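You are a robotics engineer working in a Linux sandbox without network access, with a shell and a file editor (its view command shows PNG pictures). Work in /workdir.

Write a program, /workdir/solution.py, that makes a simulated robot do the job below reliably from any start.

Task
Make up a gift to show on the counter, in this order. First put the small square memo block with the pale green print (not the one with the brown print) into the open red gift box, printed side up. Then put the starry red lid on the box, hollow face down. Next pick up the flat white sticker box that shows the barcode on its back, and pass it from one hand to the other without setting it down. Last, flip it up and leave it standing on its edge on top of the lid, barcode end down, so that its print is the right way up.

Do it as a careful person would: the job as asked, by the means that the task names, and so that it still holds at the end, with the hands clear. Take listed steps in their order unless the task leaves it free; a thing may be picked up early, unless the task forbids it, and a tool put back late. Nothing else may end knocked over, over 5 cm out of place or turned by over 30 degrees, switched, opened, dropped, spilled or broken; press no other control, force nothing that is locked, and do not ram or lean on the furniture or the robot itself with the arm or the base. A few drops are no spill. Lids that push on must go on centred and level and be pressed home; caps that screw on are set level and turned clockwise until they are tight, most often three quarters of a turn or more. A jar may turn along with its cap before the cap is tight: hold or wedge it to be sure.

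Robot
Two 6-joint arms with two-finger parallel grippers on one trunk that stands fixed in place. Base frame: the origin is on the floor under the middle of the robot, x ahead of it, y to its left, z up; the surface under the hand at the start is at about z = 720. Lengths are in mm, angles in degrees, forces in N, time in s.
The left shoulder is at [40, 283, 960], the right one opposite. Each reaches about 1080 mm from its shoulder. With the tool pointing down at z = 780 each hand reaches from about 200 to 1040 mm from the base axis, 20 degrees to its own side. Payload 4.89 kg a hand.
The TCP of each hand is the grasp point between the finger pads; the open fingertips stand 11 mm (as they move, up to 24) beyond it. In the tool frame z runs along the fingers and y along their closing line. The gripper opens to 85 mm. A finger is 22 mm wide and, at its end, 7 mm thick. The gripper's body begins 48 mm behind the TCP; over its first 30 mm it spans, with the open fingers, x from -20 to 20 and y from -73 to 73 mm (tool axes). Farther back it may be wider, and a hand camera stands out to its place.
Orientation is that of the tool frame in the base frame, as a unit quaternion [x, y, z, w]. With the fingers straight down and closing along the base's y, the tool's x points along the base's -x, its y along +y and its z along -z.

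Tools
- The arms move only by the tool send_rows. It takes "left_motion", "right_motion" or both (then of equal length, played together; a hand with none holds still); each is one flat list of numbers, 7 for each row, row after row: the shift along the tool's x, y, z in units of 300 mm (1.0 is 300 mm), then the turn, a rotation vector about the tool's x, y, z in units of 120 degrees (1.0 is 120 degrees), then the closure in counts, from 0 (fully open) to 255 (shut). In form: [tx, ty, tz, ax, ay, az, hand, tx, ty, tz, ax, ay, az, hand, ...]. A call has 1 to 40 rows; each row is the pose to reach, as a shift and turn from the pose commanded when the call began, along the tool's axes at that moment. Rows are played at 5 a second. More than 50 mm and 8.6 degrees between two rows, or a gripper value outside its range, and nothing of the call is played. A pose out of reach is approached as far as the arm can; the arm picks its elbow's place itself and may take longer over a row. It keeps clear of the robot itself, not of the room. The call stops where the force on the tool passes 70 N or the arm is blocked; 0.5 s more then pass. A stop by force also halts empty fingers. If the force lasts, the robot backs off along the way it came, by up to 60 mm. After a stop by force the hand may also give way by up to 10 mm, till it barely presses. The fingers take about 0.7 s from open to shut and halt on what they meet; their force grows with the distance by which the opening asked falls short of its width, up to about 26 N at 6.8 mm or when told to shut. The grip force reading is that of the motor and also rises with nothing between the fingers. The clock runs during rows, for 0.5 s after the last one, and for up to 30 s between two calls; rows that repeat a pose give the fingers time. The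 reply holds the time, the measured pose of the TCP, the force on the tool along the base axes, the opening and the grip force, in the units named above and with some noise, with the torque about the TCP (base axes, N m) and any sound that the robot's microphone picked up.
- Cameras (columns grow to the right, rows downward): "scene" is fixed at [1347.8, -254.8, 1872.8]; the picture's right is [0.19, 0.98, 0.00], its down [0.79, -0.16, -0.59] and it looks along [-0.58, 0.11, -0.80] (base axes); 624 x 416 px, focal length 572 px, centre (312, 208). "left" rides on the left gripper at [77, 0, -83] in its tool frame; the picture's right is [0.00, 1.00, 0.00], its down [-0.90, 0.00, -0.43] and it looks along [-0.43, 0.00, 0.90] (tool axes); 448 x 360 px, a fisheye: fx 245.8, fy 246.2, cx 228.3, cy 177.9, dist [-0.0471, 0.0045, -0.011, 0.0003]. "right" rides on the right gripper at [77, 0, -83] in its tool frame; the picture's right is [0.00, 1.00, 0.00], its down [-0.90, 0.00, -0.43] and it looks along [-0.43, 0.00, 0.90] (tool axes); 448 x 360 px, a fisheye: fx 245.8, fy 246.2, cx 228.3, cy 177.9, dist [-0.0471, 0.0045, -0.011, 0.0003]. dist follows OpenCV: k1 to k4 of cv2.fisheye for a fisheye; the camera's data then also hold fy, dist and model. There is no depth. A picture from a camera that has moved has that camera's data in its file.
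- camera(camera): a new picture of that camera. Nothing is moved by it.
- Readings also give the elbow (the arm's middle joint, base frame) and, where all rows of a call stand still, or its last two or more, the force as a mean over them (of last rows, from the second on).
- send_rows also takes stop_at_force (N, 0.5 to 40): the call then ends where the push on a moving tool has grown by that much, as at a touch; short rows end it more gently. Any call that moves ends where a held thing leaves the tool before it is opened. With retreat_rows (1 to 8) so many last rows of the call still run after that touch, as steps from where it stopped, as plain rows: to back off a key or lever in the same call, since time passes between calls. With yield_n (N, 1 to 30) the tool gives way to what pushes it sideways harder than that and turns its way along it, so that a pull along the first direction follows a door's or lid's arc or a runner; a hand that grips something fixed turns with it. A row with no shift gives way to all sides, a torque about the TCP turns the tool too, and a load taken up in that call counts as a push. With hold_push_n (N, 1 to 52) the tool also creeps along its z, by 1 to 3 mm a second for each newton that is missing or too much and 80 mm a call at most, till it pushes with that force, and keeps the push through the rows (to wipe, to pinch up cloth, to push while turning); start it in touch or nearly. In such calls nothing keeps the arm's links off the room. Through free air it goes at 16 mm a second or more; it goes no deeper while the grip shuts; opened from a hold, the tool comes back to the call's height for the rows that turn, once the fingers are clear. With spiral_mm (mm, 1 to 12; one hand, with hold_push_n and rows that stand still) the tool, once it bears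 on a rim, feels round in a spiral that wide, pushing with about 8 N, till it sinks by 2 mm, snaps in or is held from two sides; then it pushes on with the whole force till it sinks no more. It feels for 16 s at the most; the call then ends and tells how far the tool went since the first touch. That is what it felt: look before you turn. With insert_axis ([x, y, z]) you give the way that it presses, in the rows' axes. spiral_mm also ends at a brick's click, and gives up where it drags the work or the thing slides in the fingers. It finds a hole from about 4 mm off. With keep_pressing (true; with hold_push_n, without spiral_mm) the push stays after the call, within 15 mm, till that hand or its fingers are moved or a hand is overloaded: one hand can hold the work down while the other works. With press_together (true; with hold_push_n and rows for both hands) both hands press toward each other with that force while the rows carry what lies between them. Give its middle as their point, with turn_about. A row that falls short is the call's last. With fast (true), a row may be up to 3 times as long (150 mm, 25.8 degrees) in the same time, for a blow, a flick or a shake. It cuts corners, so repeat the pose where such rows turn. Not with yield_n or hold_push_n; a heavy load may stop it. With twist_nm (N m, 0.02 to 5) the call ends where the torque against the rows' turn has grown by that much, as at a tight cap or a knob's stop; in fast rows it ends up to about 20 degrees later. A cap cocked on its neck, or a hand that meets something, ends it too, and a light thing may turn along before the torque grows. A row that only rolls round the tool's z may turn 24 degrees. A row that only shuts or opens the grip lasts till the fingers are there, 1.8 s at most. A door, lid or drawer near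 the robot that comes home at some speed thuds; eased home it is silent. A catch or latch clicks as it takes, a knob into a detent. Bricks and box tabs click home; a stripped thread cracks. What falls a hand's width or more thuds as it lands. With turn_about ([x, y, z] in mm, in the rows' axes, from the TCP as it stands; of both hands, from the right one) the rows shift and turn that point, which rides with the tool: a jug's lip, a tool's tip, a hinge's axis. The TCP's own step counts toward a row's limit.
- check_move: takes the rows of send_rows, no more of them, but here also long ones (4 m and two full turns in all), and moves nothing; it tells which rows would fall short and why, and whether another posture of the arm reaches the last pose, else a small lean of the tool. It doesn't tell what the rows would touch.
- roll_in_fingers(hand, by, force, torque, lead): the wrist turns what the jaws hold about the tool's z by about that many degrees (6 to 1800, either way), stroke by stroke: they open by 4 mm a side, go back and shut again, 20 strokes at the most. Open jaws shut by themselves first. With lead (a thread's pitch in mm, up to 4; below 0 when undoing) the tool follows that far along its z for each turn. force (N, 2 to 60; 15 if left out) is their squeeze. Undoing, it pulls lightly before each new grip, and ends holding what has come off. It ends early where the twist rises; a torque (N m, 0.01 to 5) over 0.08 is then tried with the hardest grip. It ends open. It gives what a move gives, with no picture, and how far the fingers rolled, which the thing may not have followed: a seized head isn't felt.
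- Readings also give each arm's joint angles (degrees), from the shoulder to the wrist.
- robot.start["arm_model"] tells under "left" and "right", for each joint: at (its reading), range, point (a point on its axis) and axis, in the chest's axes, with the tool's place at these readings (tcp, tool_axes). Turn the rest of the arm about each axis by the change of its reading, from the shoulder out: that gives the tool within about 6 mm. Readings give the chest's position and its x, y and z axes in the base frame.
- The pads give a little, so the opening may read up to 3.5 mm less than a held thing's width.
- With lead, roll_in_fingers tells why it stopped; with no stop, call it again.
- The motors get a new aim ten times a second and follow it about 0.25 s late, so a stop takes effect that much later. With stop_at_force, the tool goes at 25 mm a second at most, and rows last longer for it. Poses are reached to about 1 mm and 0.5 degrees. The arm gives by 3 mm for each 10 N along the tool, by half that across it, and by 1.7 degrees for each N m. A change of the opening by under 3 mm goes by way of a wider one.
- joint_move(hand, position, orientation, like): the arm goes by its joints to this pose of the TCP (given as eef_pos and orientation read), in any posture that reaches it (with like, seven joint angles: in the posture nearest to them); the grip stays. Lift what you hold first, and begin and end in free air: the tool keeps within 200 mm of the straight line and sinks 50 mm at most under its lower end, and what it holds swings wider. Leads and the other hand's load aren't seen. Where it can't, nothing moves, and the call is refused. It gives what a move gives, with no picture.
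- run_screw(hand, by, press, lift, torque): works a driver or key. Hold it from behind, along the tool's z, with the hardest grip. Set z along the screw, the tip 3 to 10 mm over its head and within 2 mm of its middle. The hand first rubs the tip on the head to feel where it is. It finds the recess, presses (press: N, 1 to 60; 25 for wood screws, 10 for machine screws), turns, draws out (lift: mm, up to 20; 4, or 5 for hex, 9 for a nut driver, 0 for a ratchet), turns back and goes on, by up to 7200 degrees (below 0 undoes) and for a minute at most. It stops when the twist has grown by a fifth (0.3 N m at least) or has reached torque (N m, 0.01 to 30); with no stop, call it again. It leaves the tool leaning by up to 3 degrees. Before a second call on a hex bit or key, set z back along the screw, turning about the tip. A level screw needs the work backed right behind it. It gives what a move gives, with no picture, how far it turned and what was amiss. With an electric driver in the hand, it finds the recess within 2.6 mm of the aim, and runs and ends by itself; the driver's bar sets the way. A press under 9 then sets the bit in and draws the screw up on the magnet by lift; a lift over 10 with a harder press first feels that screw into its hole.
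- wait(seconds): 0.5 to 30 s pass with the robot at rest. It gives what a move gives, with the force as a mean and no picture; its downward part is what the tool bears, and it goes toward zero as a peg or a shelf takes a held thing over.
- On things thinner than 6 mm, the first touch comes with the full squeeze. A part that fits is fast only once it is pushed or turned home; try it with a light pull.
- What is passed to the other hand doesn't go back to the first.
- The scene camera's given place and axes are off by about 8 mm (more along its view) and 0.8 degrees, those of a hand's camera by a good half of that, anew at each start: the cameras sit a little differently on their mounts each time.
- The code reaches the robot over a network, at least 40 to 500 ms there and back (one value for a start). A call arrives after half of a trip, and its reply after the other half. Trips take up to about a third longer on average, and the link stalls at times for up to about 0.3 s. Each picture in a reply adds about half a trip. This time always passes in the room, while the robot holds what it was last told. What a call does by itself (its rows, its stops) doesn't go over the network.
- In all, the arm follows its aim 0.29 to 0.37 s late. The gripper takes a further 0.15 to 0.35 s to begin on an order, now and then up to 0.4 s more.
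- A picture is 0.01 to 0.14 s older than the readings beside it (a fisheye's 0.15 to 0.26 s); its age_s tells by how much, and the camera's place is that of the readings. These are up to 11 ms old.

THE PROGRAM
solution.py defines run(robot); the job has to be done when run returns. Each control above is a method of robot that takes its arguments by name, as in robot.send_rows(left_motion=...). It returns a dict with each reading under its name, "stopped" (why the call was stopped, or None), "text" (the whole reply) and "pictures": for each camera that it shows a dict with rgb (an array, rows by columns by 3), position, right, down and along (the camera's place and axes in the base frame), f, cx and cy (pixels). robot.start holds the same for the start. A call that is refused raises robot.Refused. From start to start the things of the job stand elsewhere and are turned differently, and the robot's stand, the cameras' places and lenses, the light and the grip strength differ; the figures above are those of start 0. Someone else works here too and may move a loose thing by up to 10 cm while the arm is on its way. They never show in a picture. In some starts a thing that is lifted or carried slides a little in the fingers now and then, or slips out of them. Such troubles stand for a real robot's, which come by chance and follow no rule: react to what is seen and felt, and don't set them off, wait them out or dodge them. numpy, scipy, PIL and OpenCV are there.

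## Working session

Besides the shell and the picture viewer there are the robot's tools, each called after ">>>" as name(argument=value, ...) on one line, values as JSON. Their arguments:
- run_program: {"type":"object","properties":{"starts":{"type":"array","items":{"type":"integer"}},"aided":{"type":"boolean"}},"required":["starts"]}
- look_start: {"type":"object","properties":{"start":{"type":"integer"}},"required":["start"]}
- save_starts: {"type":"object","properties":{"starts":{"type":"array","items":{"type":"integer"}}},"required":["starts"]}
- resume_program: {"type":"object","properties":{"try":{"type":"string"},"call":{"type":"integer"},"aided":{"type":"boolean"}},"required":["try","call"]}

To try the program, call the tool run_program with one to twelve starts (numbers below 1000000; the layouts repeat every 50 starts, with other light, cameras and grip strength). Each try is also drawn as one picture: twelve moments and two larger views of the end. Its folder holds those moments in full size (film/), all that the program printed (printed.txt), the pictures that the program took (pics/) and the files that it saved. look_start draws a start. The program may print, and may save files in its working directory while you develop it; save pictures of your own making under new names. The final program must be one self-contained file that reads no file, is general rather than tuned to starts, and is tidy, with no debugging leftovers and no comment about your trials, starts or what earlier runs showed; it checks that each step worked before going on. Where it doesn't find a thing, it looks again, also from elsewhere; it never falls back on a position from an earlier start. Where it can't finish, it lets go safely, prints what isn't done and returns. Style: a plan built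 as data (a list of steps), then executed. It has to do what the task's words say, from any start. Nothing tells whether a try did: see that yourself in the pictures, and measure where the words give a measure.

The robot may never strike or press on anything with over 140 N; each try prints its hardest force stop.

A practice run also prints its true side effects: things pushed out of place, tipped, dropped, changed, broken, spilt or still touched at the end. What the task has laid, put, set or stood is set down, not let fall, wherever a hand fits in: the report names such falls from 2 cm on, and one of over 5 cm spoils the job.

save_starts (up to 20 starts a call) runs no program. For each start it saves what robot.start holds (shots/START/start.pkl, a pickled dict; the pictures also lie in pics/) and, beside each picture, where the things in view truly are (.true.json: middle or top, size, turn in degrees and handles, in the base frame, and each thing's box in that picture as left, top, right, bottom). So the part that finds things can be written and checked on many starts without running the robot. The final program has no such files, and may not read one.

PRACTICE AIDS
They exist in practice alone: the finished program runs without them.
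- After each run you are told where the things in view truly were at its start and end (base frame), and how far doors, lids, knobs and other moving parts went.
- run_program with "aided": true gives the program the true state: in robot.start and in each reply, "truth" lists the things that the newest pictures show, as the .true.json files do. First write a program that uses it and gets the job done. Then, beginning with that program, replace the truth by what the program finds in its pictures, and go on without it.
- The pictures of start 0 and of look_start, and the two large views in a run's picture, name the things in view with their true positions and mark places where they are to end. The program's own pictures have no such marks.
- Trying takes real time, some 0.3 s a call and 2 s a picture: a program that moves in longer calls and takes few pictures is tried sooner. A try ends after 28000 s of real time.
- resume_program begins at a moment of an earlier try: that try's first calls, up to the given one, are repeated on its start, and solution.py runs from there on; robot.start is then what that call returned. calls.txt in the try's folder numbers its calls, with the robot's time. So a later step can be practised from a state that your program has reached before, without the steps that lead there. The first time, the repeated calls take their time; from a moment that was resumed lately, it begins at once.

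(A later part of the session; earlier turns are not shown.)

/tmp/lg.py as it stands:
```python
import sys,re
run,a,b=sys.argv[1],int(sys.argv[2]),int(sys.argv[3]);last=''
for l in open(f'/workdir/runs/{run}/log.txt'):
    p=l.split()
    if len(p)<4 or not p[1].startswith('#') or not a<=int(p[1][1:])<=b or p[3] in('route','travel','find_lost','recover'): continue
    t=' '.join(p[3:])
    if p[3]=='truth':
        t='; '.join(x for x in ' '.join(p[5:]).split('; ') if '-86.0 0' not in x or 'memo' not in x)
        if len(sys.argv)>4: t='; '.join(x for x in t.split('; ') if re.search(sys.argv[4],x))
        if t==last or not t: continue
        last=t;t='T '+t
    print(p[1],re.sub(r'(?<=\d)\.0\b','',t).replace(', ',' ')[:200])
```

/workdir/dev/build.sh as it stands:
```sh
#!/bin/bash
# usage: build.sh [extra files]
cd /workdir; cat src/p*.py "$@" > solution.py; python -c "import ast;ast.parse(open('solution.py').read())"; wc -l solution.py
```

```bash
cd /workdir; cat src/p8_steps.py
```

```text
# ------------------------------------------------------------------------ looking round


def survey(work):
    """Finds the things and maps the counter; the scene camera counts only if it agrees with the others."""
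    views, overview = work.survey_views()
    things, edge = make_out(views), counter_edge(views)
    calibrate([*views, overview], things, ["scene"], (16, 9, 5, 3, 2))
    if sum(judge([overview], name, T).sure for name, T in things.items()) > 2:
        views.append(overview)
    else:
        work.arms.distrusted.add("scene")
    LOG("scene camera", work.arms.distrusted, overview.clear.mean(), [judge([overview], name, T) for name, T in things.items()])
    work.scene = Scene(things, edge, Clutter(views, things, edge))


def scene_is_known(work):
    return work.scene is not None


# ---------------------------------------------------------------------- the memo block


def pick_up_memo(work):
    scene = work.scene
    places = places_in_box(scene)
    faults = scene.snugness(MEMO, places)
    move = easiest([move for hand in HANDS for move in ways_to(scene, memo_holds(hand), places, faults)],
                   "take the memo block")
    if move.kind == "slide":
        return work.slide(move)
    (hand, (grip, _)), = move.holds.way(move.index).items()
    work.park(OTHER[hand])
    opening = MEMO_SPAN + 3 if in_box(scene.things[MEMO], scene.things[BOX]) else JAW
    work.travel(hand, backed(scene.things[MEMO] @ grip, HOVER), opening)
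    if work.glance(MEMO, [hand]):
        work.arms.move({hand: backed(scene.things[MEMO] @ grip, 35)}, 20)
        work.feel_way({hand: scene.things[MEMO] @ grip})
        work.grasp(hand, MEMO, scene.things[MEMO])
        work.arms.move({hand: shifted(work.arms.tool(hand), RISE * Z)}, 15)
        work.check_grip(hand)
        if move.kind == "shift":
            work.put_down(hand, move.target)


def pack_memo(work):
    scene, hand = work.scene, work.holder(MEMO)
    if hand is None:
        return pick_up_memo(work)
    move = work.best_place(hand, places_in_box(scene), 0.0, MEMO_SPAN)
    if move.strain > 3 * AGAIN:
        return work.put_aside(hand)
    work.travel(hand, work.tool_for(hand, shifted(move.target, (RISE + 10) * Z)))
    if work.glance(BOX, [hand]):
        target = min(places_in_box(scene), key=lambda T: sum(apart(T, move.target)))
        work.arms.move({hand: work.tool_for(hand, shifted(target, RISE * Z))}, 10)
        work.touch_down(hand, work.tool_for(hand, target), 20)
        work.let_go(hand, MEMO_RELEASE)
        work.memo_laid = True


def memo_is_packed(work):
    """Whether the memo block has been set down, and is seen to lie in the box with its green print up."""
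    things = work.scene.things
    if not work.memo_laid:
        return False
    hand = min(HANDS, key=lambda hand: np.linalg.norm(place(work.arms.tool(hand)) - place(things[BOX])))
    work.go_look(hand, things[BOX])
    views = work.look([hand])
    work.locate(BOX, views)
    T = search(views, MEMO, [bed_under(MEMO, places_in_box(work.scene)[0], 110)], {})
    if T is None or T[2, 2] < 0.9 or not in_box(T, things[BOX]):
        work.memo_laid = False
        work.miss(MEMO)
    del things[MEMO]
    return True


# ----------------------------------------------------------------------------- the lid

SQUEEZE = {"hold_push_n": 16, "press_together": True}
BEARING = 3.5


def lid_route(scene, holds, start, target):
    """The freest way to carry the lid to just over the target: its strain and its corners."""
    options = []
    for height, nearer in product((RISE + 10, RISE + 30, RISE + 60), (0, 60, 130)):
        first, last = (shifted(on_counter(LID, T), height * Z) for T in (start, target))
        ways = [first, shifted(between(first, last, 0.5), -nearer * X), last]
        route = np.concatenate([between(A, B, np.linspace(0, 1, 10)) for A, B in zip(ways, ways[1:])])
        strain = holds.strain(scene, route)[0] + scene.crowding(moved_balls(route, thing_balls(LID)), [LID])
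        jump = max(np.abs(np.diff(joints(hand, route @ grips[0]), axis=0)).max() for hand, grips in holds.grips.items())
        options.append((strain.max() + NEVER * (jump > 45) + (height + nearer - RISE) / 150,
                        [*ways, shifted(target, 28 * Z)]))
    return min(options, key=lambda option: option[0])


def held_lid(work):
    return between(*(work.load_pose(hand) for hand in HANDS), 0.5)


def spread_hands(work, lid, by):
    outward = work.across(lid) * by
    work.arms.move_off({hand: shifted(work.arms.tool(hand), MIRROR[hand][1] * outward) for hand in HANDS}, 3)


def carry_lid(work, target, mm=4.0):
    """Carries the lid between the hands, a few rows at a time, as long as it stays there."""
    while True:
        starts = {hand: work.load_pose(hand) for hand in HANDS}
        distance, angle = np.max([apart(work.arms.tool(hand), work.tool_for(hand, target)) for hand in HANDS], axis=0)
        rows = int(max(distance / mm, angle / 2)) + 2
        shares = np.arange(1, rows + 1)[:10] / rows
        paths = {hand: work.tool_for(hand, between(start, target, shares)) for hand, start in starts.items()}
        work.arms.play(paths, **SQUEEZE)
        if not work.squeezing():
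            raise Trouble("the lid slipped from between the hands")
        if max(apart(work.arms.tool(hand), path[-1])[0] for hand, path in paths.items()) > 8:
            raise Trouble("the lid cannot be carried further")
        if rows <= len(shares):
            return


def squeeze_lid(work, way):
    """Takes the lid between the hands; tells whether it was still where it was planned for."""
    arms, things = work.arms, work.scene.things
    for hand in sorted(HANDS, key=lambda hand: np.linalg.norm(place(arms.tool(hand)) - place(things[LID]))):
        work.travel(hand, shifted(things[LID], RISE * Z) @ way[hand][0], way[hand][1])
    if not work.glance(LID, HANDS):
        return False
    lid = things[LID]
    arms.move({hand: shifted(lid, 30 * Z) @ grip for hand, (grip, _) in way.items()}, 15)
    work.feel_way({hand: lid @ grip for hand, (grip, _) in way.items()})
    work.confirm(LID, HANDS)
    spread_hands(work, lid, 2 - LID_GAP)
    arms.stay(HANDS, 8, **SQUEEZE)
    felt = {hand: shifted(arms.tool(hand) @ inverse(grip), MIRROR[hand][1] * (LID_GAP + 0.5) * work.across(lid))
            for hand, (grip, _) in way.items()}
    LOG("squeezed", [err(T, lid) for T in felt.values()])
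    if apart(*felt.values())[0] > 7:
        spread_hands(work, lid, LID_GAP)
        raise Trouble("the lid is not between the hands")
    broad = [T for hand, T in felt.items() if way[hand][1]]
    off = inverse(lid) @ between(broad[0], broad[-1], 0.5)
    for hand in HANDS:
        work.take(hand, LID, lid @ pose(place(off) * [1, 1, 0], turn(Z, heading(off))))
    return True


def follow_lid(work):
    """Measures how far the lid has slid sideways between the hands."""
    lid = held_lid(work)
    sideways = np.abs(np.cross(Z, work.across(lid) @ lid[:3, :3])).round()
    views = work.arms.look(HANDS)
    fit = fit_thing(views, LID, lid, np.array([*(10 * sideways), 0, 0, 0]), (20, 10, 5, 3))
    LOG("in hand", err(fit.pose, lid), fit)
    if fit.support > 0.5:
        for hand in HANDS:
            work.take(hand, LID, work.load_pose(hand) @ inverse(lid) @ fit.pose)


def lower_lid(work, target, top):
    """Lowers the lid from `top` over the target till it bears; gives that height and the wrench."""
    carry_lid(work, shifted(target, top * Z), 2)
    free = work.arms.wrench(place(target))
    for height in np.arange(top - 3.5, -10, -3.5):
        carry_lid(work, shifted(target, height * Z), 2)
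        load = work.arms.wrench(place(target)) - free
        if load[2] > BEARING:
            LOG("lay", height, load.round(1), err(held_lid(work), target))
            return height, load
    raise Trouble("nothing bears the lid")


def release_lid(work, at):
    work.loads.clear()
    work.scene.things[LID] = at
    spread_hands(work, at, LID_GAP + 3)
    work.arms.move_off({hand: shifted(work.arms.tool(hand), RISE * Z) for hand in HANDS}, 15)


def lay_lid(work, target):
    lower_lid(work, target, 12)
    release_lid(work, target)


def ease_over_rim(work, seat):
    """Lowers the lid onto the box, edging toward the side where it bears on the rim."""
    for _ in range(7):
        height, load = lower_lid(work, seat, SIZE[LID][2] + 4)
        if height < 7:
            return seat
        carry_lid(work, shifted(seat, (SIZE[LID][2] + 4) * Z), 2)
        seat = shifted(seat, 1.7 * unit(np.array([-load[4], load[3], 0])))
    raise Trouble("the lid does not go over the rim")


def bring_lid(work, target):
    for corner in lid_route(work.scene, work.hold_on(LID), held_lid(work), target)[1]:
        carry_lid(work, corner)


def put_lid_aside(work):
    scene, hold = work.scene, work.hold_on(LID)
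    spots = free_spots(scene, LID)
    detours = np.array([apart(held_lid(work), spot) for spot in spots]) @ [1 / 200, 1 / 60]
    moves = best_moves(hold.lifting_strain(scene, spots) + detours, "put", hold, spots, 6)
    for move in moves:
        move.strain += lid_route(scene, hold, held_lid(work), move.target)[0]
    target = easiest(moves, "set the lid down").target
    bring_lid(work, target)
    lay_lid(work, target)


def seat_lid(work, seat):
    """With the lid held over the box: makes sure that the box is still there, and lays the lid on it."""
    things = work.scene.things
    follow_lid(work)
    work.notice_moves(work.look(["scene"]))
    if min(sum(apart(T, seat)) for T in seats_on(things[BOX])) > 6:
        raise Trouble("the gift box has been moved")
    release_lid(work, ease_over_rim(work, seat))
    things[GIFT] = on_counter(GIFT, things.pop(LID))
    del things[BOX]


def nudge_box(work, move):
    """Draws the open box a little way over the counter by one of its walls."""
    arms, things = work.arms, work.scene.things
    (hand, (grip, opening)), = move.holds.way(move.index).items()
    work.park(OTHER[hand])
    work.travel(hand, backed(things[BOX] @ grip, HOVER), opening)
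    if work.glance(BOX, [hand]):
        arms.move({hand: backed(things[BOX] @ grip, 35)}, 20)
        work.feel_way({hand: things[BOX] @ grip})
        arms.grip(hand, 0.0)
        work.box_nudged = True
        arms.move({hand: shifted(move.target @ grip, Z)}, 4, 2)
        things[BOX] = move.target
        arms.grip(hand, opening)
        work.withdraw(hand)


def measure_box(work):
    views = []
    for hand in sorted(HANDS, key=lambda hand: -apart(work.arms.tool(hand), PARKED[hand])[0]):
        work.park(OTHER[hand])
        work.go_look(hand, work.scene.things[BOX], 260)
        views += work.look([hand])
    if not work.locate(BOX, views):
        work.miss(BOX)


def put_lid_on(work):
    scene, holds = work.scene, lid_holds()
    if work.holder(LID):
        return put_lid_aside(work)
    measure_box(work)
    work.park(*HANDS)
    moves = ways_to(scene, holds, seats_on(scene.things[BOX]))
    for move in moves:
        if move.kind != "slide" and move.strain < TOO_TIGHT:
            move.strain += lid_route(scene, move.holds[[move.index]], scene.things[LID], move.target)[0] / 2
    if not work.box_nudged and min(move.strain for move in moves) > AGAIN:
        moves += box_nudges(scene, holds)
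    move = easiest(moves, "bring the lid to the box")
    if move.kind == "slide":
        work.slide(move)
    elif move.kind == "nudge":
        nudge_box(work, move)
    elif squeeze_lid(work, move.holds.way(move.index)):
        bring_lid(work, move.target)
        (seat_lid if move.kind == "put" else lay_lid)(work, move.target)


def lid_is_on(work):
    if GIFT not in work.scene.things:
        return False
    work.glance(GIFT, HANDS)
    return True


def press_lid(work):
    """Presses on the lid's middle; a lid that stays proud is put on anew."""
    scene, arms, things = work.scene, work.arms, work.scene.things
    if GIFT not in things:
        return put_lid_on(work)
    gift, moves = on_counter(GIFT, things[GIFT]), []
    for hand in HANDS:
        holds = top_holds(GIFT, gift, hand)
        tools = gift @ holds.grips[hand]
        swing = np.abs(joints(hand, tools) - joints(hand, arms.tool(hand))).max(axis=-1)
        faults = 3 * (1 + tools[:, 2, 2]) + swing / 300
        moves += best_moves(holds.lifting_strain(scene, gift[None]) + faults[:, None], "press", holds, gift[None])
    move = easiest(moves, "press the lid")
    (hand, (grip, opening)), = move.holds.way(move.index).items()
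    work.park(OTHER[hand])
    work.travel(hand, backed(gift @ grip, HOVER), opening)
    if not work.glance(GIFT, [hand]):
        return
    goal = on_counter(GIFT, things[GIFT]) @ grip
    arms.move({hand: shifted(goal, 30 * Z)}, 20)
    work.touch_down(hand, goal, 22)
    arms.stay([hand], 8, hold_push_n=12)
    work.lid_home = place(arms.tool(hand))[2] < place(goal)[2] + 2
    LOG("proud", place(arms.tool(hand))[2] - place(goal)[2])
    arms.move_off({hand: shifted(arms.tool(hand), 20 * Z)}, 8)
    work.withdraw(hand)
    if not work.lid_home:
        things[BOX] = on_counter(BOX, things.pop(GIFT))
        things[LID] = shifted(things[BOX] @ LID_ON_BOX, 9 * Z)
        work.miss(LID)


def lid_is_home(work):
    return work.lid_home


# --------------------------------------------------------------------- the sticker box


def standing_faults(scene, holds):
    """For each pinch, the strain of the best way to stand the sticker box on the lid with it."""
    (grips,) = holds.grips.values()
    stands, faults = stands_on_lid(scene)
    along, aside, _ = place(grips).T
    lever = (aside / 60) ** 2 + 2 * (np.maximum(along + 55, 0) / 60) ** 2
    return (holds.lifting_strain(scene, stands) + faults).min(axis=1) + lever


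def giving_faults(hand, holds):
    """For each pinch, how much it is in the way of the other hand at the box's top end."""
    along, aside, _ = place(holds.grips[hand]).T
    slant = holds.grips[hand][:, 1, 2]
    own_side = MIRROR[hand][1]
    return (along < -50) * (np.maximum(42 - own_side * aside, 0) / 30 + np.maximum(own_side * slant + 0.4, 0))


def taking_strain(scene, holds, poses):
    """The strain of pinching the sticker box where it lies, more so where the wrist has to rise beside something."""
    (grips,) = holds.grips.values()
    wrists = place(backed(poses @ grips[:, None], HAND_LENGTH)) + 150 * Z
    return holds.lifting_strain(scene, poses) + 5 * np.maximum(1 - scene.clutter.distance(wrists) / 250, 0)


def ways_to_pinch(scene, receiver):
    """Pinches on the sticker box where it is, and slides that bring it to where it can be pinched."""
    sticker = scene.things[STICKER]
    inside = carried(inverse(scene.edge), place(sticker)[None])[0, 0]
    offsets = np.array([scene.edge[:3, :3] @ [OVER_EDGE - inside, aside, 0] for aside in range(-400, 401, 40)])
    targets, tight = slid(scene, STICKER, offsets)
    moves, onward = [], []
    for hand in HANDS:
        holds = sticker_holds(hand)
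        faults = standing_faults(scene, holds) if hand == receiver else (
            giving_faults(hand, holds) + 4 * AGAIN * (receiver is not None))
        moves += best_moves(taking_strain(scene, holds, sticker[None]) + faults[:, None], "pinch", holds, sticker[None])
        onward.append((taking_strain(scene, holds, targets) + faults[:, None]).min(axis=0))
    if not lies_on_counter(STICKER, sticker):
        return moves + slides_off(scene, STICKER)
    faults = np.min(onward, axis=0) + tight + np.linalg.norm(offsets, axis=1) / 150 + AGAIN
    return moves * int(inside < OVER_EDGE + 10) + slides(scene, STICKER, targets, faults)


def pick_up_sticker(work):
    """Slides the sticker box till it stands out over the counter's edge, and pinches it there."""
    scene, arms = work.scene, work.arms
    sticker = scene.things[STICKER]
    move = easiest(ways_to_pinch(scene, work.receiver), "take the sticker box")
    if move.kind == "slide":
        return work.slide(move)
    (hand, (grip, opening)), = move.holds.way(move.index).items()
    work.park(OTHER[hand])
    work.travel(hand, backed(sticker @ grip, PINCH_APPROACH), opening)
    work.go_look(OTHER[hand], sticker, 330)
    if work.glance(STICKER, [OTHER[hand]]):
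        work.park(OTHER[hand])
        arms.move({hand: backed(scene.things[STICKER] @ grip, PINCH_APPROACH - 10)}, 10)
        work.feel_way({hand: scene.things[STICKER] @ grip})
        work.grasp(hand, STICKER, scene.things[STICKER])
        arms.move({hand: shifted(arms.tool(hand), 50 * Z)}, 10)
        work.check_grip(hand)


def sticker_is_held(work):
    return work.holder(STICKER) is not None


def choose_meeting(work, giver, poses):
    """The best of these poses to pass the sticker box at, and the other hand's pinch."""
    scene, taker = work.scene, OTHER[giver]
    offer = inverse(work.loads[giver][1])
    holds = sticker_holds(taker)
    grippers = (moved_balls(grips, gripper_balls(PINCH_OPENING)) for grips in (holds.grips[taker], offer))
    faults = standing_faults(scene, holds) + strain_of(room_between(*grippers, wary=10))
    usable = np.argsort(faults)[:70]
    pairs = Holds.of(STICKER, [{giver: (offer, PINCH_OPENING), **holds.way(index)} for index in usable])
    own = scene.crowding(moved_balls(poses, thing_balls(STICKER))) + (place(poses)[:, 2] - COUNTER) / 200
    reach = strain_of(joint_room(joints(taker, poses @ pairs.grips[taker][:, None])) / 25) + faults[usable, None]
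    near = np.argsort(own + scene.strain(giver, poses @ offer, PINCH_OPENING) + reach.min(axis=0))[:100]
    poses, own = poses[near], own[near]
    stages = [pairs, *(pairs.backed(hand, PINCH_APPROACH) for hand in HANDS)]
    table = np.max([stage.strain(scene, poses) for stage in stages], axis=0) + reach[:, near] + own
    return easiest(best_moves(table, "pass", pairs, poses), "pass the sticker box")


def pass_sticker(work):
    scene, arms = work.scene, work.arms
    if not sticker_is_held(work):
        return pick_up_sticker(work)
    giver = work.holder(STICKER)
    taker = OTHER[giver]
    rest = UPRIGHT if work.load_pose(giver)[2, 2] > 0 else OVERTURNED
    poses = np.array([scene.edge @ pose([x, y, z], turn(Z, yaw) @ rest) for x, y, z, yaw in product(
        (60, 120, 180, 240), range(-200, 201, 50), (120, 160, 210, 240), range(0, 360, 15))])
    work.park(taker)
    work.travel(giver, work.tool_for(giver, choose_meeting(work, giver, poses).target))
    work.go_look(taker, work.load_pose(giver), 330)
    work.follow_sticker(giver)
    move = choose_meeting(work, giver, work.load_pose(giver)[None])
    grip, opening = move.holds.way(move.index)[taker]
    work.travel(taker, backed(move.target @ grip, PINCH_APPROACH), opening)
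    work.check_grip(giver)
    work.feel_way({taker: move.target @ grip})
    work.grasp(taker, STICKER, work.load_pose(giver))
    work.receiver = taker
    del work.loads[giver]
    arms.grip(giver, opening)
    arms.move_off({giver: backed(arms.tool(giver), PINCH_APPROACH)}, 12)


def sticker_is_passed(work):
    return work.receiver is not None


def stand_sticker(work):
    scene, hand = work.scene, work.receiver
    if work.holder(STICKER) != hand:
        return pass_sticker(work)
    other = OTHER[hand]
    work.park(other)
    move = work.best_place(hand, *stands_on_lid(scene), PINCH_OPENING)
    if move.strain > TOO_TIGHT:
        return work.put_aside(hand)
    work.travel(hand, work.tool_for(hand, shifted(move.target, 45 * Z)))
    work.go_look(other, move.target, 340)
    if work.glance(GIFT, [other]):
        target = min(stands_on_lid(scene)[0], key=lambda T: apart(T, move.target)[1])
        work.follow_sticker(hand)
        work.arms.move({hand: work.tool_for(hand, shifted(target, 35 * Z))}, 8, 3)
        work.touch_down(hand, work.tool_for(hand, target), 20)
        work.confirm(GIFT, [other])
        work.let_go(hand, PINCH_OPENING)
        scene.things[STICKER] = target


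def sticker_stands(work):
    """Whether the sticker box is seen to stand on the lid with its barcode end down."""
    things = work.scene.things

    def in_place(T):
        return T[2, 0] < -0.99 and apart(T, stands_on_lid(work.scene)[0][0])[0] < 20

    if STICKER not in things or not in_place(things[STICKER]):
        return False
    work.park(work.receiver)
    work.go_look(OTHER[work.receiver], things[STICKER], 340)
    fit = fit_thing(work.look(CAMERAS), STICKER, things[STICKER], freedom(things[STICKER]))
    LOG("stands", err(fit.pose, things[STICKER]), fit)
    if fit.support < 0.55 or not in_place(fit.pose):
        work.miss(STICKER)
    return True


# ---------------------------------------------------------------------------- the plan


def clear_hands(work):
    """Sets down whatever is still held, and takes the hands away."""
    if work.holder(LID):
        put_lid_aside(work)
    for hand in list(work.loads):
        work.put_aside(hand)
    work.park(*HANDS)


def hands_are_clear(work):
    return all(work.is_parked(hand) for hand in HANDS)


@dataclass
class Step:
    """`act` is gone through, `goes` times at most, until `done` holds."""

    title: str
    act: Callable
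    done: Callable
    goes: int


PLAN = [
    Step("find the things on the counter", survey, scene_is_known, 3),
    Step("put the memo block into the gift box", pack_memo, memo_is_packed, 24),
    Step("put the lid on the gift box", put_lid_on, lid_is_on, 10),
    Step("press the lid home", press_lid, lid_is_home, 8),
    Step("pick up the sticker box", pick_up_sticker, sticker_is_held, 10),
    Step("pass the sticker box to the other hand", pass_sticker, sticker_is_passed, 10),
    Step("stand the sticker box on the lid", stand_sticker, sticker_stands, 10),
    Step("take the hands away", clear_hands, hands_are_clear, 4),
]


def carry_out(step, work, troubles):
    troubled = False
    for _ in range(step.goes):
        try:
            if work.scene:
                if troubled:
                    work.recover()
                work.find_lost()
                if troubled and step.done(work):
                    return True
            troubled = False
            step.act(work)
            if step.done(work):
                return True
        except troubles as trouble:
            print(f"{step.title}: {trouble}")
            troubled = True
    return False


def run(robot):
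    work, troubles = Worker(robot), (Trouble, robot.Refused)
    for index, step in enumerate(PLAN):
        if not carry_out(step, work, troubles):
            if work.scene:
                work.lost.clear()
                carry_out(PLAN[-1], work, troubles)
            print("Not done:", "; ".join(step.title for step in PLAN[index:-1] or PLAN[-1:]))
            return
        for spots in work.scene.shunned.values():
            spots.clear()
    print("The gift is made up.")
```

```bash
cd /workdir; cp -r src dev/src_027; dev/build.sh dev/dbg.py dev/inject.py; cat dev/dbg.py; cat dev/sm.py; ls runs | tail -5
```

```text
2375 solution.py


# ---- development logging
import time as _time, traceback as _tb
import pickle as _pk
_p = open('pics.pkl', 'wb'); _g = open('rows.txt', 'w')
_f = open('log.txt', 'w'); _W = []; _t0 = _time.time()
def _fmt(a):
    if isinstance(a, Fit): return f"fit(s={a.support:.2f},f={a.firmness},n={a.sought})"
    if isinstance(a, np.ndarray) and a.shape == (4, 4): return f"[{place(a).round(1).tolist()} h{heading(a):.1f} z{a[:3,2].round(2).tolist()}]"
    if isinstance(a, np.ndarray): return str(a.round(2).tolist()) if a.size < 10 else 'arr'
    if isinstance(a, Move): return f"Move({a.strain:.2f},{a.kind},{a.holds.name},{ {h:(_fmt(g),float(o)) for h,(g,o) in a.holds.way(a.index).items()} },{_fmt(a.target)})"
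    if isinstance(a, dict): return '{' + ','.join(f"{k}:{_fmt(v)}" for k, v in a.items()) + '}'
    if isinstance(a, (list, tuple)): return '[' + ','.join(_fmt(v) for v in a[:6]) + ']'
    if isinstance(a, float): return f"{a:.2f}"
    if isinstance(a, (View,)): return a.camera
    if isinstance(a, (Worker, Scene, Arms, Holds)): return ''
    return str(a)
def LOG(*a):
    w = _W[0] if _W else None
    _f.write(f"{w.arms.reading['time'] if w else 0:6.1f} #{w.arms.robot.n if w else 0} r{_time.time()-_t0:.0f} " + ' '.join(_fmt(x) for x in a) + '\n'); _f.flush()
def err(A, B):
    D = inverse(B) @ A
    return np.concatenate([place(D), Rotation.from_matrix(D[:3, :3]).as_rotvec(degrees=True)]).round(1)
def _wrap(owner, name):
    f = owner[name] if isinstance(owner, dict) else getattr(owner, name)
    def g(*a, **k):
        try: r = f(*a, **k)
        except Trouble as e:
            LOG('!!', name, *a, '->', e); raise
        LOG(name, *(a if name not in ('easiest',) else a[1:]), '->', r, *([a[0].scene.things[a[1]]] if name == 'locate' else []))
        return r
    if isinstance(owner, dict): owner[name] = g
    else: setattr(owner, name, g)
for _n in ('travel', 'touch_down', 'locate', 'glance', 'follow_sticker', 'recover', 'grasp', 'feel_way', 'slide', 'confirm', 'find_lost'): _wrap(Worker, _n)
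for _n in ('easiest', 'nudge_box', 'put_lid_aside'): _wrap(globals(), _n)
class _Robot:
    def __init__(s, r): s.r, s.n, s.start, s.Refused = r, 0, r.start, r.Refused
    def __getattr__(s, k):
        def f(**kw):
            s.n += 1; r = getattr(s.r, k)(**kw)
            if k == 'check_move':
                if 'fall short' in r['text']: LOG('!! check', r['text'][:200])
                return r
            if k == 'camera':
                _pk.dump((s.n, kw['camera'], r['pictures'][kw['camera']], r.get('truth'), _W[0].arms.reading['time'], {c: m.copy() for c, m in _W[0].arms.mounts.items()}, {h: (_W[0].arms.tool(h), _W[0].arms.opening(h)) for h in HANDS}, dict(_W[0].loads), dict(_W[0].scene.things) if _W[0].scene else None), _p); _p.flush()
            else:
                _g.write(f"#{s.n} {r['time']} {k} { {a: (len(b) // 7 if 'motion' in a else b) for a, b in kw.items()} } " + ' | '.join(f"{r[h + '_eef_pos']} F{r[h + '_contact_force']} M{r[h + '_moment']} w{r[h + '_gripper_width']} g{r[h + '_gripper_force']} q{r[h + '_joint angles']}" for h in HANDS) + f" {r.get('stopped') or ''}\n"); _g.flush()
            if r.get('stopped') and 'as was asked' not in r['stopped']: LOG('STOP', r['stopped'])
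            if 'heard' in r.get('text', ''): LOG('SOUND', r['text'].split('heard')[-1][:60].strip())
            if r.get('truth') and k == 'camera':
                LOG('   truth', kw['camera'], '; '.join(f"{t['name'][-11:]} {t['centre']} {t.get('yaw')} {t.get('tilt')}" for t in r['truth'] if 'centre' in t and any(x in t['name'] for x in ('memo', 'gift box', 'sticker')) and t.get('size')))
            return r
        return f
_init = Worker.__init__
def _winit(s, robot): _init(s, robot); _W[:] = [s]
Worker.__init__ = _winit
_carry_out = carry_out
def carry_out(step, work, troubles):
    LOG('=====', step.title, work.scene.things if work.scene else '')
    r = _carry_out(step, work, troubles); S = work.scene
    if step is PLAN[0] and S: _pk.dump((S.things, S.edge, S.clutter.origin, np.float16(S.clutter.field)), open('scene.pkl', 'wb'))
    return r
_run = run
def run(robot):
    try: _run(_Robot(robot))
    except Exception:
        _f.write(_tb.format_exc()); _f.flush(); raise
import sys,re,glob,numpy as np
for d in sys.argv[1:]:
    print('==',d);last={};out=[]
    for l in open(d+'/log.txt'):
        p=l.split();n=p[1] if len(p)>1 else ''
        if 'truth' in l:
            for m in re.finditer(r'([a-z ]+) \[([-\d., ]+)\] (\S+) (\S+?)(;|$)',l.split(p[4],1)[1]):
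                c=np.array(eval(m[2]));k=m[1].strip()
                if 'memo' in k and m[3]=='-86.0' and c[0]>1020: continue
                if k in last and np.linalg.norm(c-last[k])>5 and c[2]<745 and last[k][2]<745 or k in last and k.endswith('gift box') and np.linalg.norm(c-last[k])>4: out.append(f'{n} MOVED {k} {(c-last[k]).round().tolist()} y{m[3]} t{m[4]}')
                last[k]=c
        elif 'STOP' in l and out and out[-1].startswith('proud'): pass
        elif re.search(r'!!|STOP|SOUND|Traceback|Error',l): out.append(n+' '+re.sub(r'[\[{].*[\]}]','',' '.join(p[3:]))[:110])
        elif re.search(r' (squeezed|in hand|rim|lay|proud|follow|stands) ',l):
            t=re.sub(r'(?<=\d)\.0\b','',' '.join(p[3:])).replace(', ',' ').replace('-0 ','0 ')
            if p[3] in('rim','lay'): t=' '.join(t.split()[:4])
            if p[3]=='stands': t=t.split('[fit')[0]
            if p[3]=='squeezed': t='sq '+' '.join(re.findall(r'\[(-?[\d.]+ -?[\d.]+)',t))
            out.append(t.replace('fit',''))
        elif ' route ' in l and float(p[5])>1.5: out.append(f'{n} route {p[4][0]} {p[5]}')
        elif 'easiest' in l and 'Move' in l: m=re.search(r'Move\(([\d.]+),(\w+),(\w\w\w)',l);out.append(f'<{m[3]} {m[2]} {m[1][:-1]}>')
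    print(' | '.join(out))
026_start117
026_start118
026_start119
026_start120
026_start121
```

>>> run_program(starts=[112,113,114,115,121,122,123], aided=true)

```text
start 112: the program ran to its end; ended at 189 s after 91 calls; force stops 0; side effects: none; picture: runs/027_start112/film.png
truly, at the start (base frame, mm): memo block middle [868.0, -123.0, 731.0], turned -14.0 degrees; red gift box top [889.0, 42.0, 721.0], turned -9.0 degrees; gift box lid middle [685.0, -294.0, 730.0], turned 41.0 degrees; red gift box middle [889.0, 42.0, 750.0], turned -9.0 degrees; winter sticker box middle [641.0, 230.0, 729.0], turned -90.0 degrees; shopping basket right handle middle [731.0, 503.0, 954.0], turned to 90.0 degrees (shut 90.0, open -12.0); spray bottle trigger middle [928.0, 375.0, 945.0], turned to -0.0 degrees (shut 0.0, open 20.0); sponge middle [855.0, 370.0, 736.0]; spray bottle middle [965.0, 375.0, 855.0], turned 0.0 degrees; shopping basket middle [730.0, 665.0, 835.0], turned -90.0 degrees; parcel middle [910.0, -370.0, 755.0], turned -93.0 degrees
truly, at the end (base frame, mm): memo block middle [889.0, 42.0, 735.0], turned -18.0 degrees; red gift box top [889.0, 42.0, 721.0], turned -9.0 degrees; gift box lid middle [685.0, -294.0, 730.0], turned 41.0 degrees; red gift box middle [889.0, 42.0, 750.0], turned -9.0 degrees; winter sticker box middle [641.0, 230.0, 729.0], turned -90.0 degrees; shopping basket right handle middle [731.0, 503.0, 954.0], turned to 90.0 degrees (shut 90.0, open -12.0); shopping basket middle [730.0, 665.0, 835.0], turned -90.0 degrees
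truly, parts that move: shopping basket right handle turns from 90 (shut) to -12 (open) degrees: 90 at the start, 90 to 90 on the way, 90 at the end; spray bottle trigger turns from 0 (shut) to 20 (open) degrees: -0 at the start, -0 to -0 on the way, -0 at the end; shopping basket left handle turns from 90 (shut) to -12 (open) degrees: 90 at the start, 90 to 90 on the way, 90 at the end; sealer arm turns from -18 (shut) to 0 (open) degrees: -18 at the start, -18 to -18 on the way, -18 at the end
put the memo block into the gift box: stopped in row 19 (right hand): the held thing left the tool; the commanded pose is now the measured one
The gift is made up.

start 113: the program ran to its end; ended at 342 s after 175 calls; force stops 0; side effects: none; picture: runs/027_start113/film.png
truly, at the start (base frame, mm): memo block middle [961.0, -5.0, 731.0], turned -47.0 degrees; red gift box top [789.0, 90.0, 721.0], turned -94.0 degrees; gift box lid middle [841.0, -170.0, 730.0], turned 106.0 degrees; red gift box middle [789.0, 90.0, 750.0], turned -94.0 degrees; winter sticker box middle [641.0, 180.0, 729.0], turned -90.0 degrees; shopping basket right handle middle [731.0, 453.0, 954.0], turned to 90.0 degrees (shut 90.0, open -12.0); sponge middle [855.0, 320.0, 736.0]; shopping basket middle [730.0, 615.0, 835.0], turned -90.0 degrees; spray bottle middle [965.0, 325.0, 855.0], turned 0.0 degrees
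truly, at the end (base frame, mm): memo block middle [796.0, 91.0, 735.0], turned 176.0 degrees; red gift box top [789.0, 90.0, 721.0], turned -94.0 degrees; gift box lid middle [841.0, -170.0, 730.0], turned 106.0 degrees; red gift box middle [789.0, 90.0, 750.0], turned -94.0 degrees; winter sticker box middle [641.0, 180.0, 729.0], turned -90.0 degrees; shopping basket right handle middle [731.0, 453.0, 954.0], turned to 90.0 degrees (shut 90.0, open -12.0); shopping basket middle [730.0, 615.0, 835.0], turned -90.0 degrees
truly, parts that move: shopping basket right handle turns from 90 (shut) to -12 (open) degrees: 90 at the start, 90 to 90 on the way, 90 at the end; spray bottle trigger turns from 0 (shut) to 20 (open) degrees: -0 at the start, -0 to -0 on the way, -0 at the end; shopping basket left handle turns from 90 (shut) to -12 (open) degrees: 90 at the start, 90 to 90 on the way, 90 at the end
find the things on the counter: the memo block is not found
put the memo block into the gift box: injected slip
The gift is made up.

start 114: the program ran to its end; ended at 342 s after 142 calls; force stops 0; side effects: none; picture: runs/027_start114/film.png
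truly, at the start (base frame, mm): memo block middle [1027.0, -214.0, 731.0], turned -73.0 degrees; red gift box top [924.0, -12.0, 721.0], turned -22.0 degrees; gift box lid middle [738.0, -145.0, 730.0], turned -94.0 degrees; red gift box middle [924.0, -12.0, 750.0], turned -22.0 degrees; winter sticker box middle [691.0, 180.0, 729.0], turned -90.0 degrees; shopping basket right handle middle [781.0, 453.0, 954.0], turned to 90.0 degrees (shut 90.0, open -12.0); spray bottle trigger middle [978.0, 325.0, 945.0], turned to -0.0 degrees (shut 0.0, open 20.0); sponge middle [905.0, 320.0, 736.0]; shopping basket middle [780.0, 615.0, 835.0], turned -90.0 degrees; spray bottle middle [1015.0, 325.0, 855.0], turned 0.0 degrees
truly, at the end (base frame, mm): memo block middle [920.0, -18.0, 735.0], turned 67.0 degrees; red gift box top [922.0, -14.0, 721.0], turned -23.0 degrees; gift box lid middle [738.0, -145.0, 730.0], turned -94.0 degrees; red gift box middle [922.0, -14.0, 750.0], turned -23.0 degrees; winter sticker box middle [691.0, 180.0, 729.0], turned -90.0 degrees; shopping basket right handle middle [781.0, 453.0, 954.0], turned to 90.0 degrees (shut 90.0, open -12.0)
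truly, parts that move: shopping basket right handle turns from 90 (shut) to -12 (open) degrees: 90 at the start, 90 to 90 on the way, 90 at the end; spray bottle trigger turns from 0 (shut) to 20 (open) degrees: -0 at the start, -0 to -0 on the way, -0 at the end; shopping basket left handle turns from 90 (shut) to -12 (open) degrees: 90 at the start, 90 to 90 on the way, 90 at the end; sealer arm turns from -18 (shut) to 0 (open) degrees: -18 at the start, -18 to -18 on the way, -18 at the end
put the memo block into the gift box: injected slip
put the memo block into the gift box: the right hand missed the memo block
The gift is made up.

start 115: the program ran to its end; ended at 418 s after 185 calls; force stops 0; side effects: memo block tipped; memo block was dropped, not set down; memo block was let fall 8 cm into its place; picture: runs/027_start115/film.png
truly, at the start (base frame, mm): memo block middle [705.0, -114.0, 731.0], turned 1.0 degrees; red gift box top [821.0, 106.0, 721.0], turned 74.0 degrees; gift box lid middle [613.0, -397.0, 730.0], turned 2.0 degrees; red gift box middle [821.0, 106.0, 750.0], turned 74.0 degrees; winter sticker box middle [591.0, 230.0, 729.0], turned -90.0 degrees; spray bottle trigger middle [878.0, 375.0, 945.0], turned to -0.0 degrees (shut 0.0, open 20.0); shopping basket right handle middle [681.0, 503.0, 954.0], turned to 90.0 degrees (shut 90.0, open -12.0); sponge middle [805.0, 370.0, 736.0]; spray bottle middle [915.0, 375.0, 855.0], turned 0.0 degrees; parcel middle [860.0, -370.0, 755.0], turned -93.0 degrees; stamp card middle [1015.0, 255.0, 720.0], turned -90.0 degrees
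truly, at the end (base frame, mm): memo block middle [691.0, 162.0, 741.0], turned 153.0 degrees; red gift box top [821.0, 106.0, 721.0], turned 74.0 degrees; gift box lid middle [613.0, -397.0, 730.0], turned 2.0 degrees; red gift box middle [821.0, 106.0, 750.0], turned 74.0 degrees; winter sticker box middle [590.0, 230.0, 729.0], turned -90.0 degrees; shopping basket right handle middle [681.0, 503.0, 954.0], turned to 90.0 degrees (shut 90.0, open -12.0); shopping basket middle [680.0, 665.0, 835.0], turned -90.0 degrees
truly, parts that move: spray bottle trigger turns from 0 (shut) to 20 (open) degrees: -0 at the start, -0 to -0 on the way, -0 at the end; shopping basket right handle turns from 90 (shut) to -12 (open) degrees: 90 at the start, 90 to 90 on the way, 90 at the end; shopping basket left handle turns from 90 (shut) to -12 (open) degrees: 90 at the start, 90 to 90 on the way, 90 at the end
put the memo block into the gift box: injected slip
put the memo block into the gift box: the memo block is not where it was
Not done: put the memo block into the gift box

start 121: the program ran to its end; ended at 259 s after 110 calls; force stops 0; side effects: memo block was dropped, not set down; memo block was let fall 9 cm into its place; picture: runs/027_start121/film.png
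truly, at the start (base frame, mm): memo block middle [922.0, -42.0, 731.0], turned 46.0 degrees; red gift box top [804.0, 153.0, 721.0], turned 0.0 degrees; gift box lid middle [707.0, -352.0, 730.0], turned 47.0 degrees; red gift box middle [804.0, 153.0, 750.0], turned 0.0 degrees; winter sticker box middle [641.0, 230.0, 729.0], turned -90.0 degrees; shopping basket right handle middle [731.0, 503.0, 954.0], turned to 90.0 degrees (shut 90.0, open -12.0); parcel middle [910.0, -370.0, 755.0], turned -93.0 degrees; spray bottle trigger middle [928.0, 375.0, 945.0], turned to -0.0 degrees (shut 0.0, open 20.0); sponge middle [855.0, 370.0, 736.0]; marker pen middle [882.0, -525.0, 729.0], turned -15.0 degrees; spray bottle middle [965.0, 375.0, 855.0], turned 0.0 degrees
truly, at the end (base frame, mm): memo block middle [803.0, 151.0, 735.0], turned -90.0 degrees; red gift box top [804.0, 154.0, 721.0], turned 0.0 degrees; gift box lid middle [707.0, -352.0, 730.0], turned 47.0 degrees; red gift box middle [804.0, 154.0, 750.0], turned 0.0 degrees; winter sticker box middle [641.0, 230.0, 729.0], turned -90.0 degrees; shopping basket right handle middle [731.0, 503.0, 954.0], turned to 90.0 degrees (shut 90.0, open -12.0); shopping basket middle [730.0, 665.0, 835.0], turned -90.0 degrees
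truly, parts that move: shopping basket right handle turns from 90 (shut) to -12 (open) degrees: 90 at the start, 90 to 90 on the way, 90 at the end; spray bottle trigger turns from 0 (shut) to 20 (open) degrees: -0 at the start, -0 to -0 on the way, -0 at the end; shopping basket left handle turns from 90 (shut) to -12 (open) degrees: 90 at the start, 90 to 90 on the way, 90 at the end; sealer arm turns from -18 (shut) to 0 (open) degrees: -18 at the start, -18 to -18 on the way, -18 at the end
put the memo block into the gift box: injected slip
The gift is made up.

start 122: the program ran to its end; ended at 169 s after 91 calls; force stops 0; side effects: memo block was dropped, not set down; memo block was let fall 8 cm into its place; picture: runs/027_start122/film.png
truly, at the start (base frame, mm): memo block middle [833.0, 108.0, 731.0], turned 64.0 degrees; red gift box top [668.0, -65.0, 721.0], turned -1.0 degrees; gift box lid middle [692.0, -423.0, 730.0], turned 137.0 degrees; red gift box middle [668.0, -65.0, 750.0], turned -1.0 degrees; winter sticker box middle [641.0, 230.0, 729.0], turned -90.0 degrees; shopping basket right handle middle [731.0, 503.0, 954.0], turned to 90.0 degrees (shut 90.0, open -12.0); sponge middle [855.0, 370.0, 736.0]; spray bottle middle [965.0, 375.0, 855.0], turned 0.0 degrees; parcel middle [910.0, -370.0, 755.0], turned -93.0 degrees; shopping basket middle [730.0, 665.0, 835.0], turned -90.0 degrees; marker pen middle [882.0, -525.0, 729.0], turned -15.0 degrees
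truly, at the end (base frame, mm): memo block middle [666.0, -58.0, 735.0], turned -1.0 degrees; red gift box top [667.0, -65.0, 721.0], turned -1.0 degrees; gift box lid middle [692.0, -423.0, 730.0], turned 137.0 degrees; red gift box middle [667.0, -65.0, 750.0], turned -1.0 degrees; winter sticker box middle [641.0, 230.0, 729.0], turned -90.0 degrees; shopping basket middle [730.0, 665.0, 835.0], turned -90.0 degrees
truly, parts that move: shopping basket right handle turns from 90 (shut) to -12 (open) degrees: 90 at the start, 90 to 90 on the way, 90 at the end; spray bottle trigger turns from 0 (shut) to 20 (open) degrees: -0 at the start, -0 to -0 on the way, -0 at the end; shopping basket left handle turns from 90 (shut) to -12 (open) degrees: 90 at the start, 90 to 90 on the way, 90 at the end
put the memo block into the gift box: injected slip
The gift is made up.

start 123: the program ran to its end; ended at 164 s after 91 calls; force stops 0; side effects: memo block was dropped, not set down; memo block was let fall 9 cm into its place; picture: runs/027_start123/film.png
truly, at the start (base frame, mm): memo block middle [840.0, 14.0, 731.0], turned -142.0 degrees; red gift box top [679.0, 81.0, 721.0], turned 160.0 degrees; gift box lid middle [700.0, -231.0, 730.0], turned 19.0 degrees; red gift box middle [679.0, 81.0, 750.0], turned 160.0 degrees; winter sticker box middle [641.0, 280.0, 729.0], turned -90.0 degrees; shopping basket right handle middle [731.0, 553.0, 954.0], turned to 90.0 degrees (shut 90.0, open -12.0); parcel middle [910.0, -320.0, 755.0], turned -93.0 degrees; marker pen middle [882.0, -475.0, 729.0], turned -15.0 degrees; sponge middle [855.0, 420.0, 736.0]; shopping basket middle [730.0, 715.0, 835.0], turned -90.0 degrees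; spray bottle middle [965.0, 425.0, 855.0], turned 0.0 degrees
truly, at the end (base frame, mm): memo block middle [679.0, 81.0, 735.0], turned 80.0 degrees; red gift box top [679.0, 81.0, 721.0], turned 160.0 degrees; gift box lid middle [700.0, -231.0, 730.0], turned 19.0 degrees; red gift box middle [679.0, 81.0, 750.0], turned 160.0 degrees; winter sticker box middle [641.0, 280.0, 729.0], turned -90.0 degrees; shopping basket right handle middle [731.0, 553.0, 954.0], turned to 90.0 degrees (shut 90.0, open -12.0)
truly, parts that move: shopping basket right handle turns from 90 (shut) to -12 (open) degrees: 90 at the start, 90 to 90 on the way, 90 at the end; spray bottle trigger turns from 0 (shut) to 20 (open) degrees: -0 at the start, -0 to -0 on the way, -0 at the end; shopping basket left handle turns from 90 (shut) to -12 (open) degrees: 90 at the start, 90 to 90 on the way, 90 at the end
put the memo block into the gift box: injected slip
The gift is made up.
```

```bash
cd /workdir; python dev/sm.py runs/027_start11[2-5] runs/027_start12[1-3]; cat /tmp/lm.sh
```

```text
== runs/027_start112
<mem put 2.6> | #44 !! INJECT  | #46 STOP stopped in row 19 (right hand): the held thing left the tool; the commanded pose is now the measured one | #46 SOUND : thud | #46 !! travel right  -> stopped in row 19 (right hand): the held thing left the tool; the commanded pose is now th | #54 MOVED memo block [4.0, 34.0, 0.0] y-66.0 t0 | <mem put 2.6>
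== runs/027_start113
<mem put 0.7> | #78 !! INJECT  | <mem shift 5.7> | <mem put 0.7>
== runs/027_start114
<mem slide 4.8> | #50 MOVED memo block [-79.0, -1.0, 0.0] y-74.0 t0 | <mem put 0.6> | #61 !! INJECT  | #72 MOVED memo block [-71.0, 97.0, 0.0] y-22.0 t180 | <mem shift 5.6> | #91 !! grasp right memo block  -> the right hand missed the memo block | <mem shift 5.8> | #97 MOVED memo block [-12.0, -68.0, 0.0] y-22.0 t180 | <mem shift 6.2> | <mem put 1.5>
== runs/027_start115
<mem put 0.3> | #44 !! INJECT  | #55 MOVED memo block [-14.0, 276.0, 10.0] y153.0 t162 | <mem shift 5.0> | <mem shift 5.1> | <mem shift 5.0> | <mem shift 5.2> | <mem shift 5.3> | #126 !! glance memo block  -> the memo block is not where it was | <mem shift 5.0> | <mem shift 5.2> | <mem shift 5.2> | <mem shift 5.0> | <mem shift 5.1> | <mem shift 5.0> | <mem shift 5.1>
== runs/027_start121
<mem put 0.5> | #44 !! INJECT  | #55 MOVED memo block [-118.0, 215.0, 4.0] y-90.0 t180 | #55 MOVED ed gift box [0.0, 5.0, 0.0] y0.0 t0 | <mem shift 8.2> | <mem put 1.6>
== runs/027_start122
<mem put 0.3> | #44 !! INJECT  | #47 SOUND : thud | #55 MOVED memo block [-163.0, -171.0, 4.0] y-13.0 t0 | <mem put 0.8>
== runs/027_start123
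<mem put 0.3> | #44 !! INJECT  | #47 SOUND : thud | #55 MOVED memo block [-165.0, 59.0, 4.0] y81.0 t0 | <mem put 0.8>
#!/bin/bash
# after the injection: compact log
echo "== $1"; python /tmp/lg.py $1 34 2000 memo | sed -n '/INJECT/,$p' | grep -vE 'glance|confirm|=====|slide Move' | sed 's/memo block//g; s/take the  -> //; s/-> None//' | cut -c1-${3:-150} | head -${2:-20}
```

```bash
cd /workdir; /tmp/lm.sh 027_start122 60 230
```

```text
== 027_start122
#44 !! INJECT [memorim,0,0,0]
#47 SOUND : thud
#55 T  [670 -63 735] -13 0
#65 locate  [left,right,scene] -> True [[670.5 -64.5 735] h-12.5 z[0 0 1]]
#65 easiest Move(0.89,put,,{'right': ('[[-0 -1.7 11.3] h-90 z[0 0.21 -0.98]]' 74)},[[668.6 -72.1 735] h-0.5 z[0 0 1]])
#70 locate  [right] -> True [[670.1 -63 735] h-12.3 z[0 0 1]]
#72 feel_way {right:[[669.8 -64.7 746.3] h-102.3 z[0.04 0.2 -0.98]]} 
#74 grasp right  [[670.1 -63 735] h-12.3 z[0 0 1]] 
#79 T  [668 -58 820] -1 0
#80 locate gift box [right] -> True [[667.2 -64.1 750] h-0.5 z[0 0 1]]
#83 touch_down right [[666.9 -58.8 747.1] h-90.7 z[0.01 0.21 -0.98]] 20 
#89 T  [666 -58 735] -1 0
#89 locate gift box [right] -> True [[666.4 -64.8 750] h-0.5 z[0 0 1]]
```

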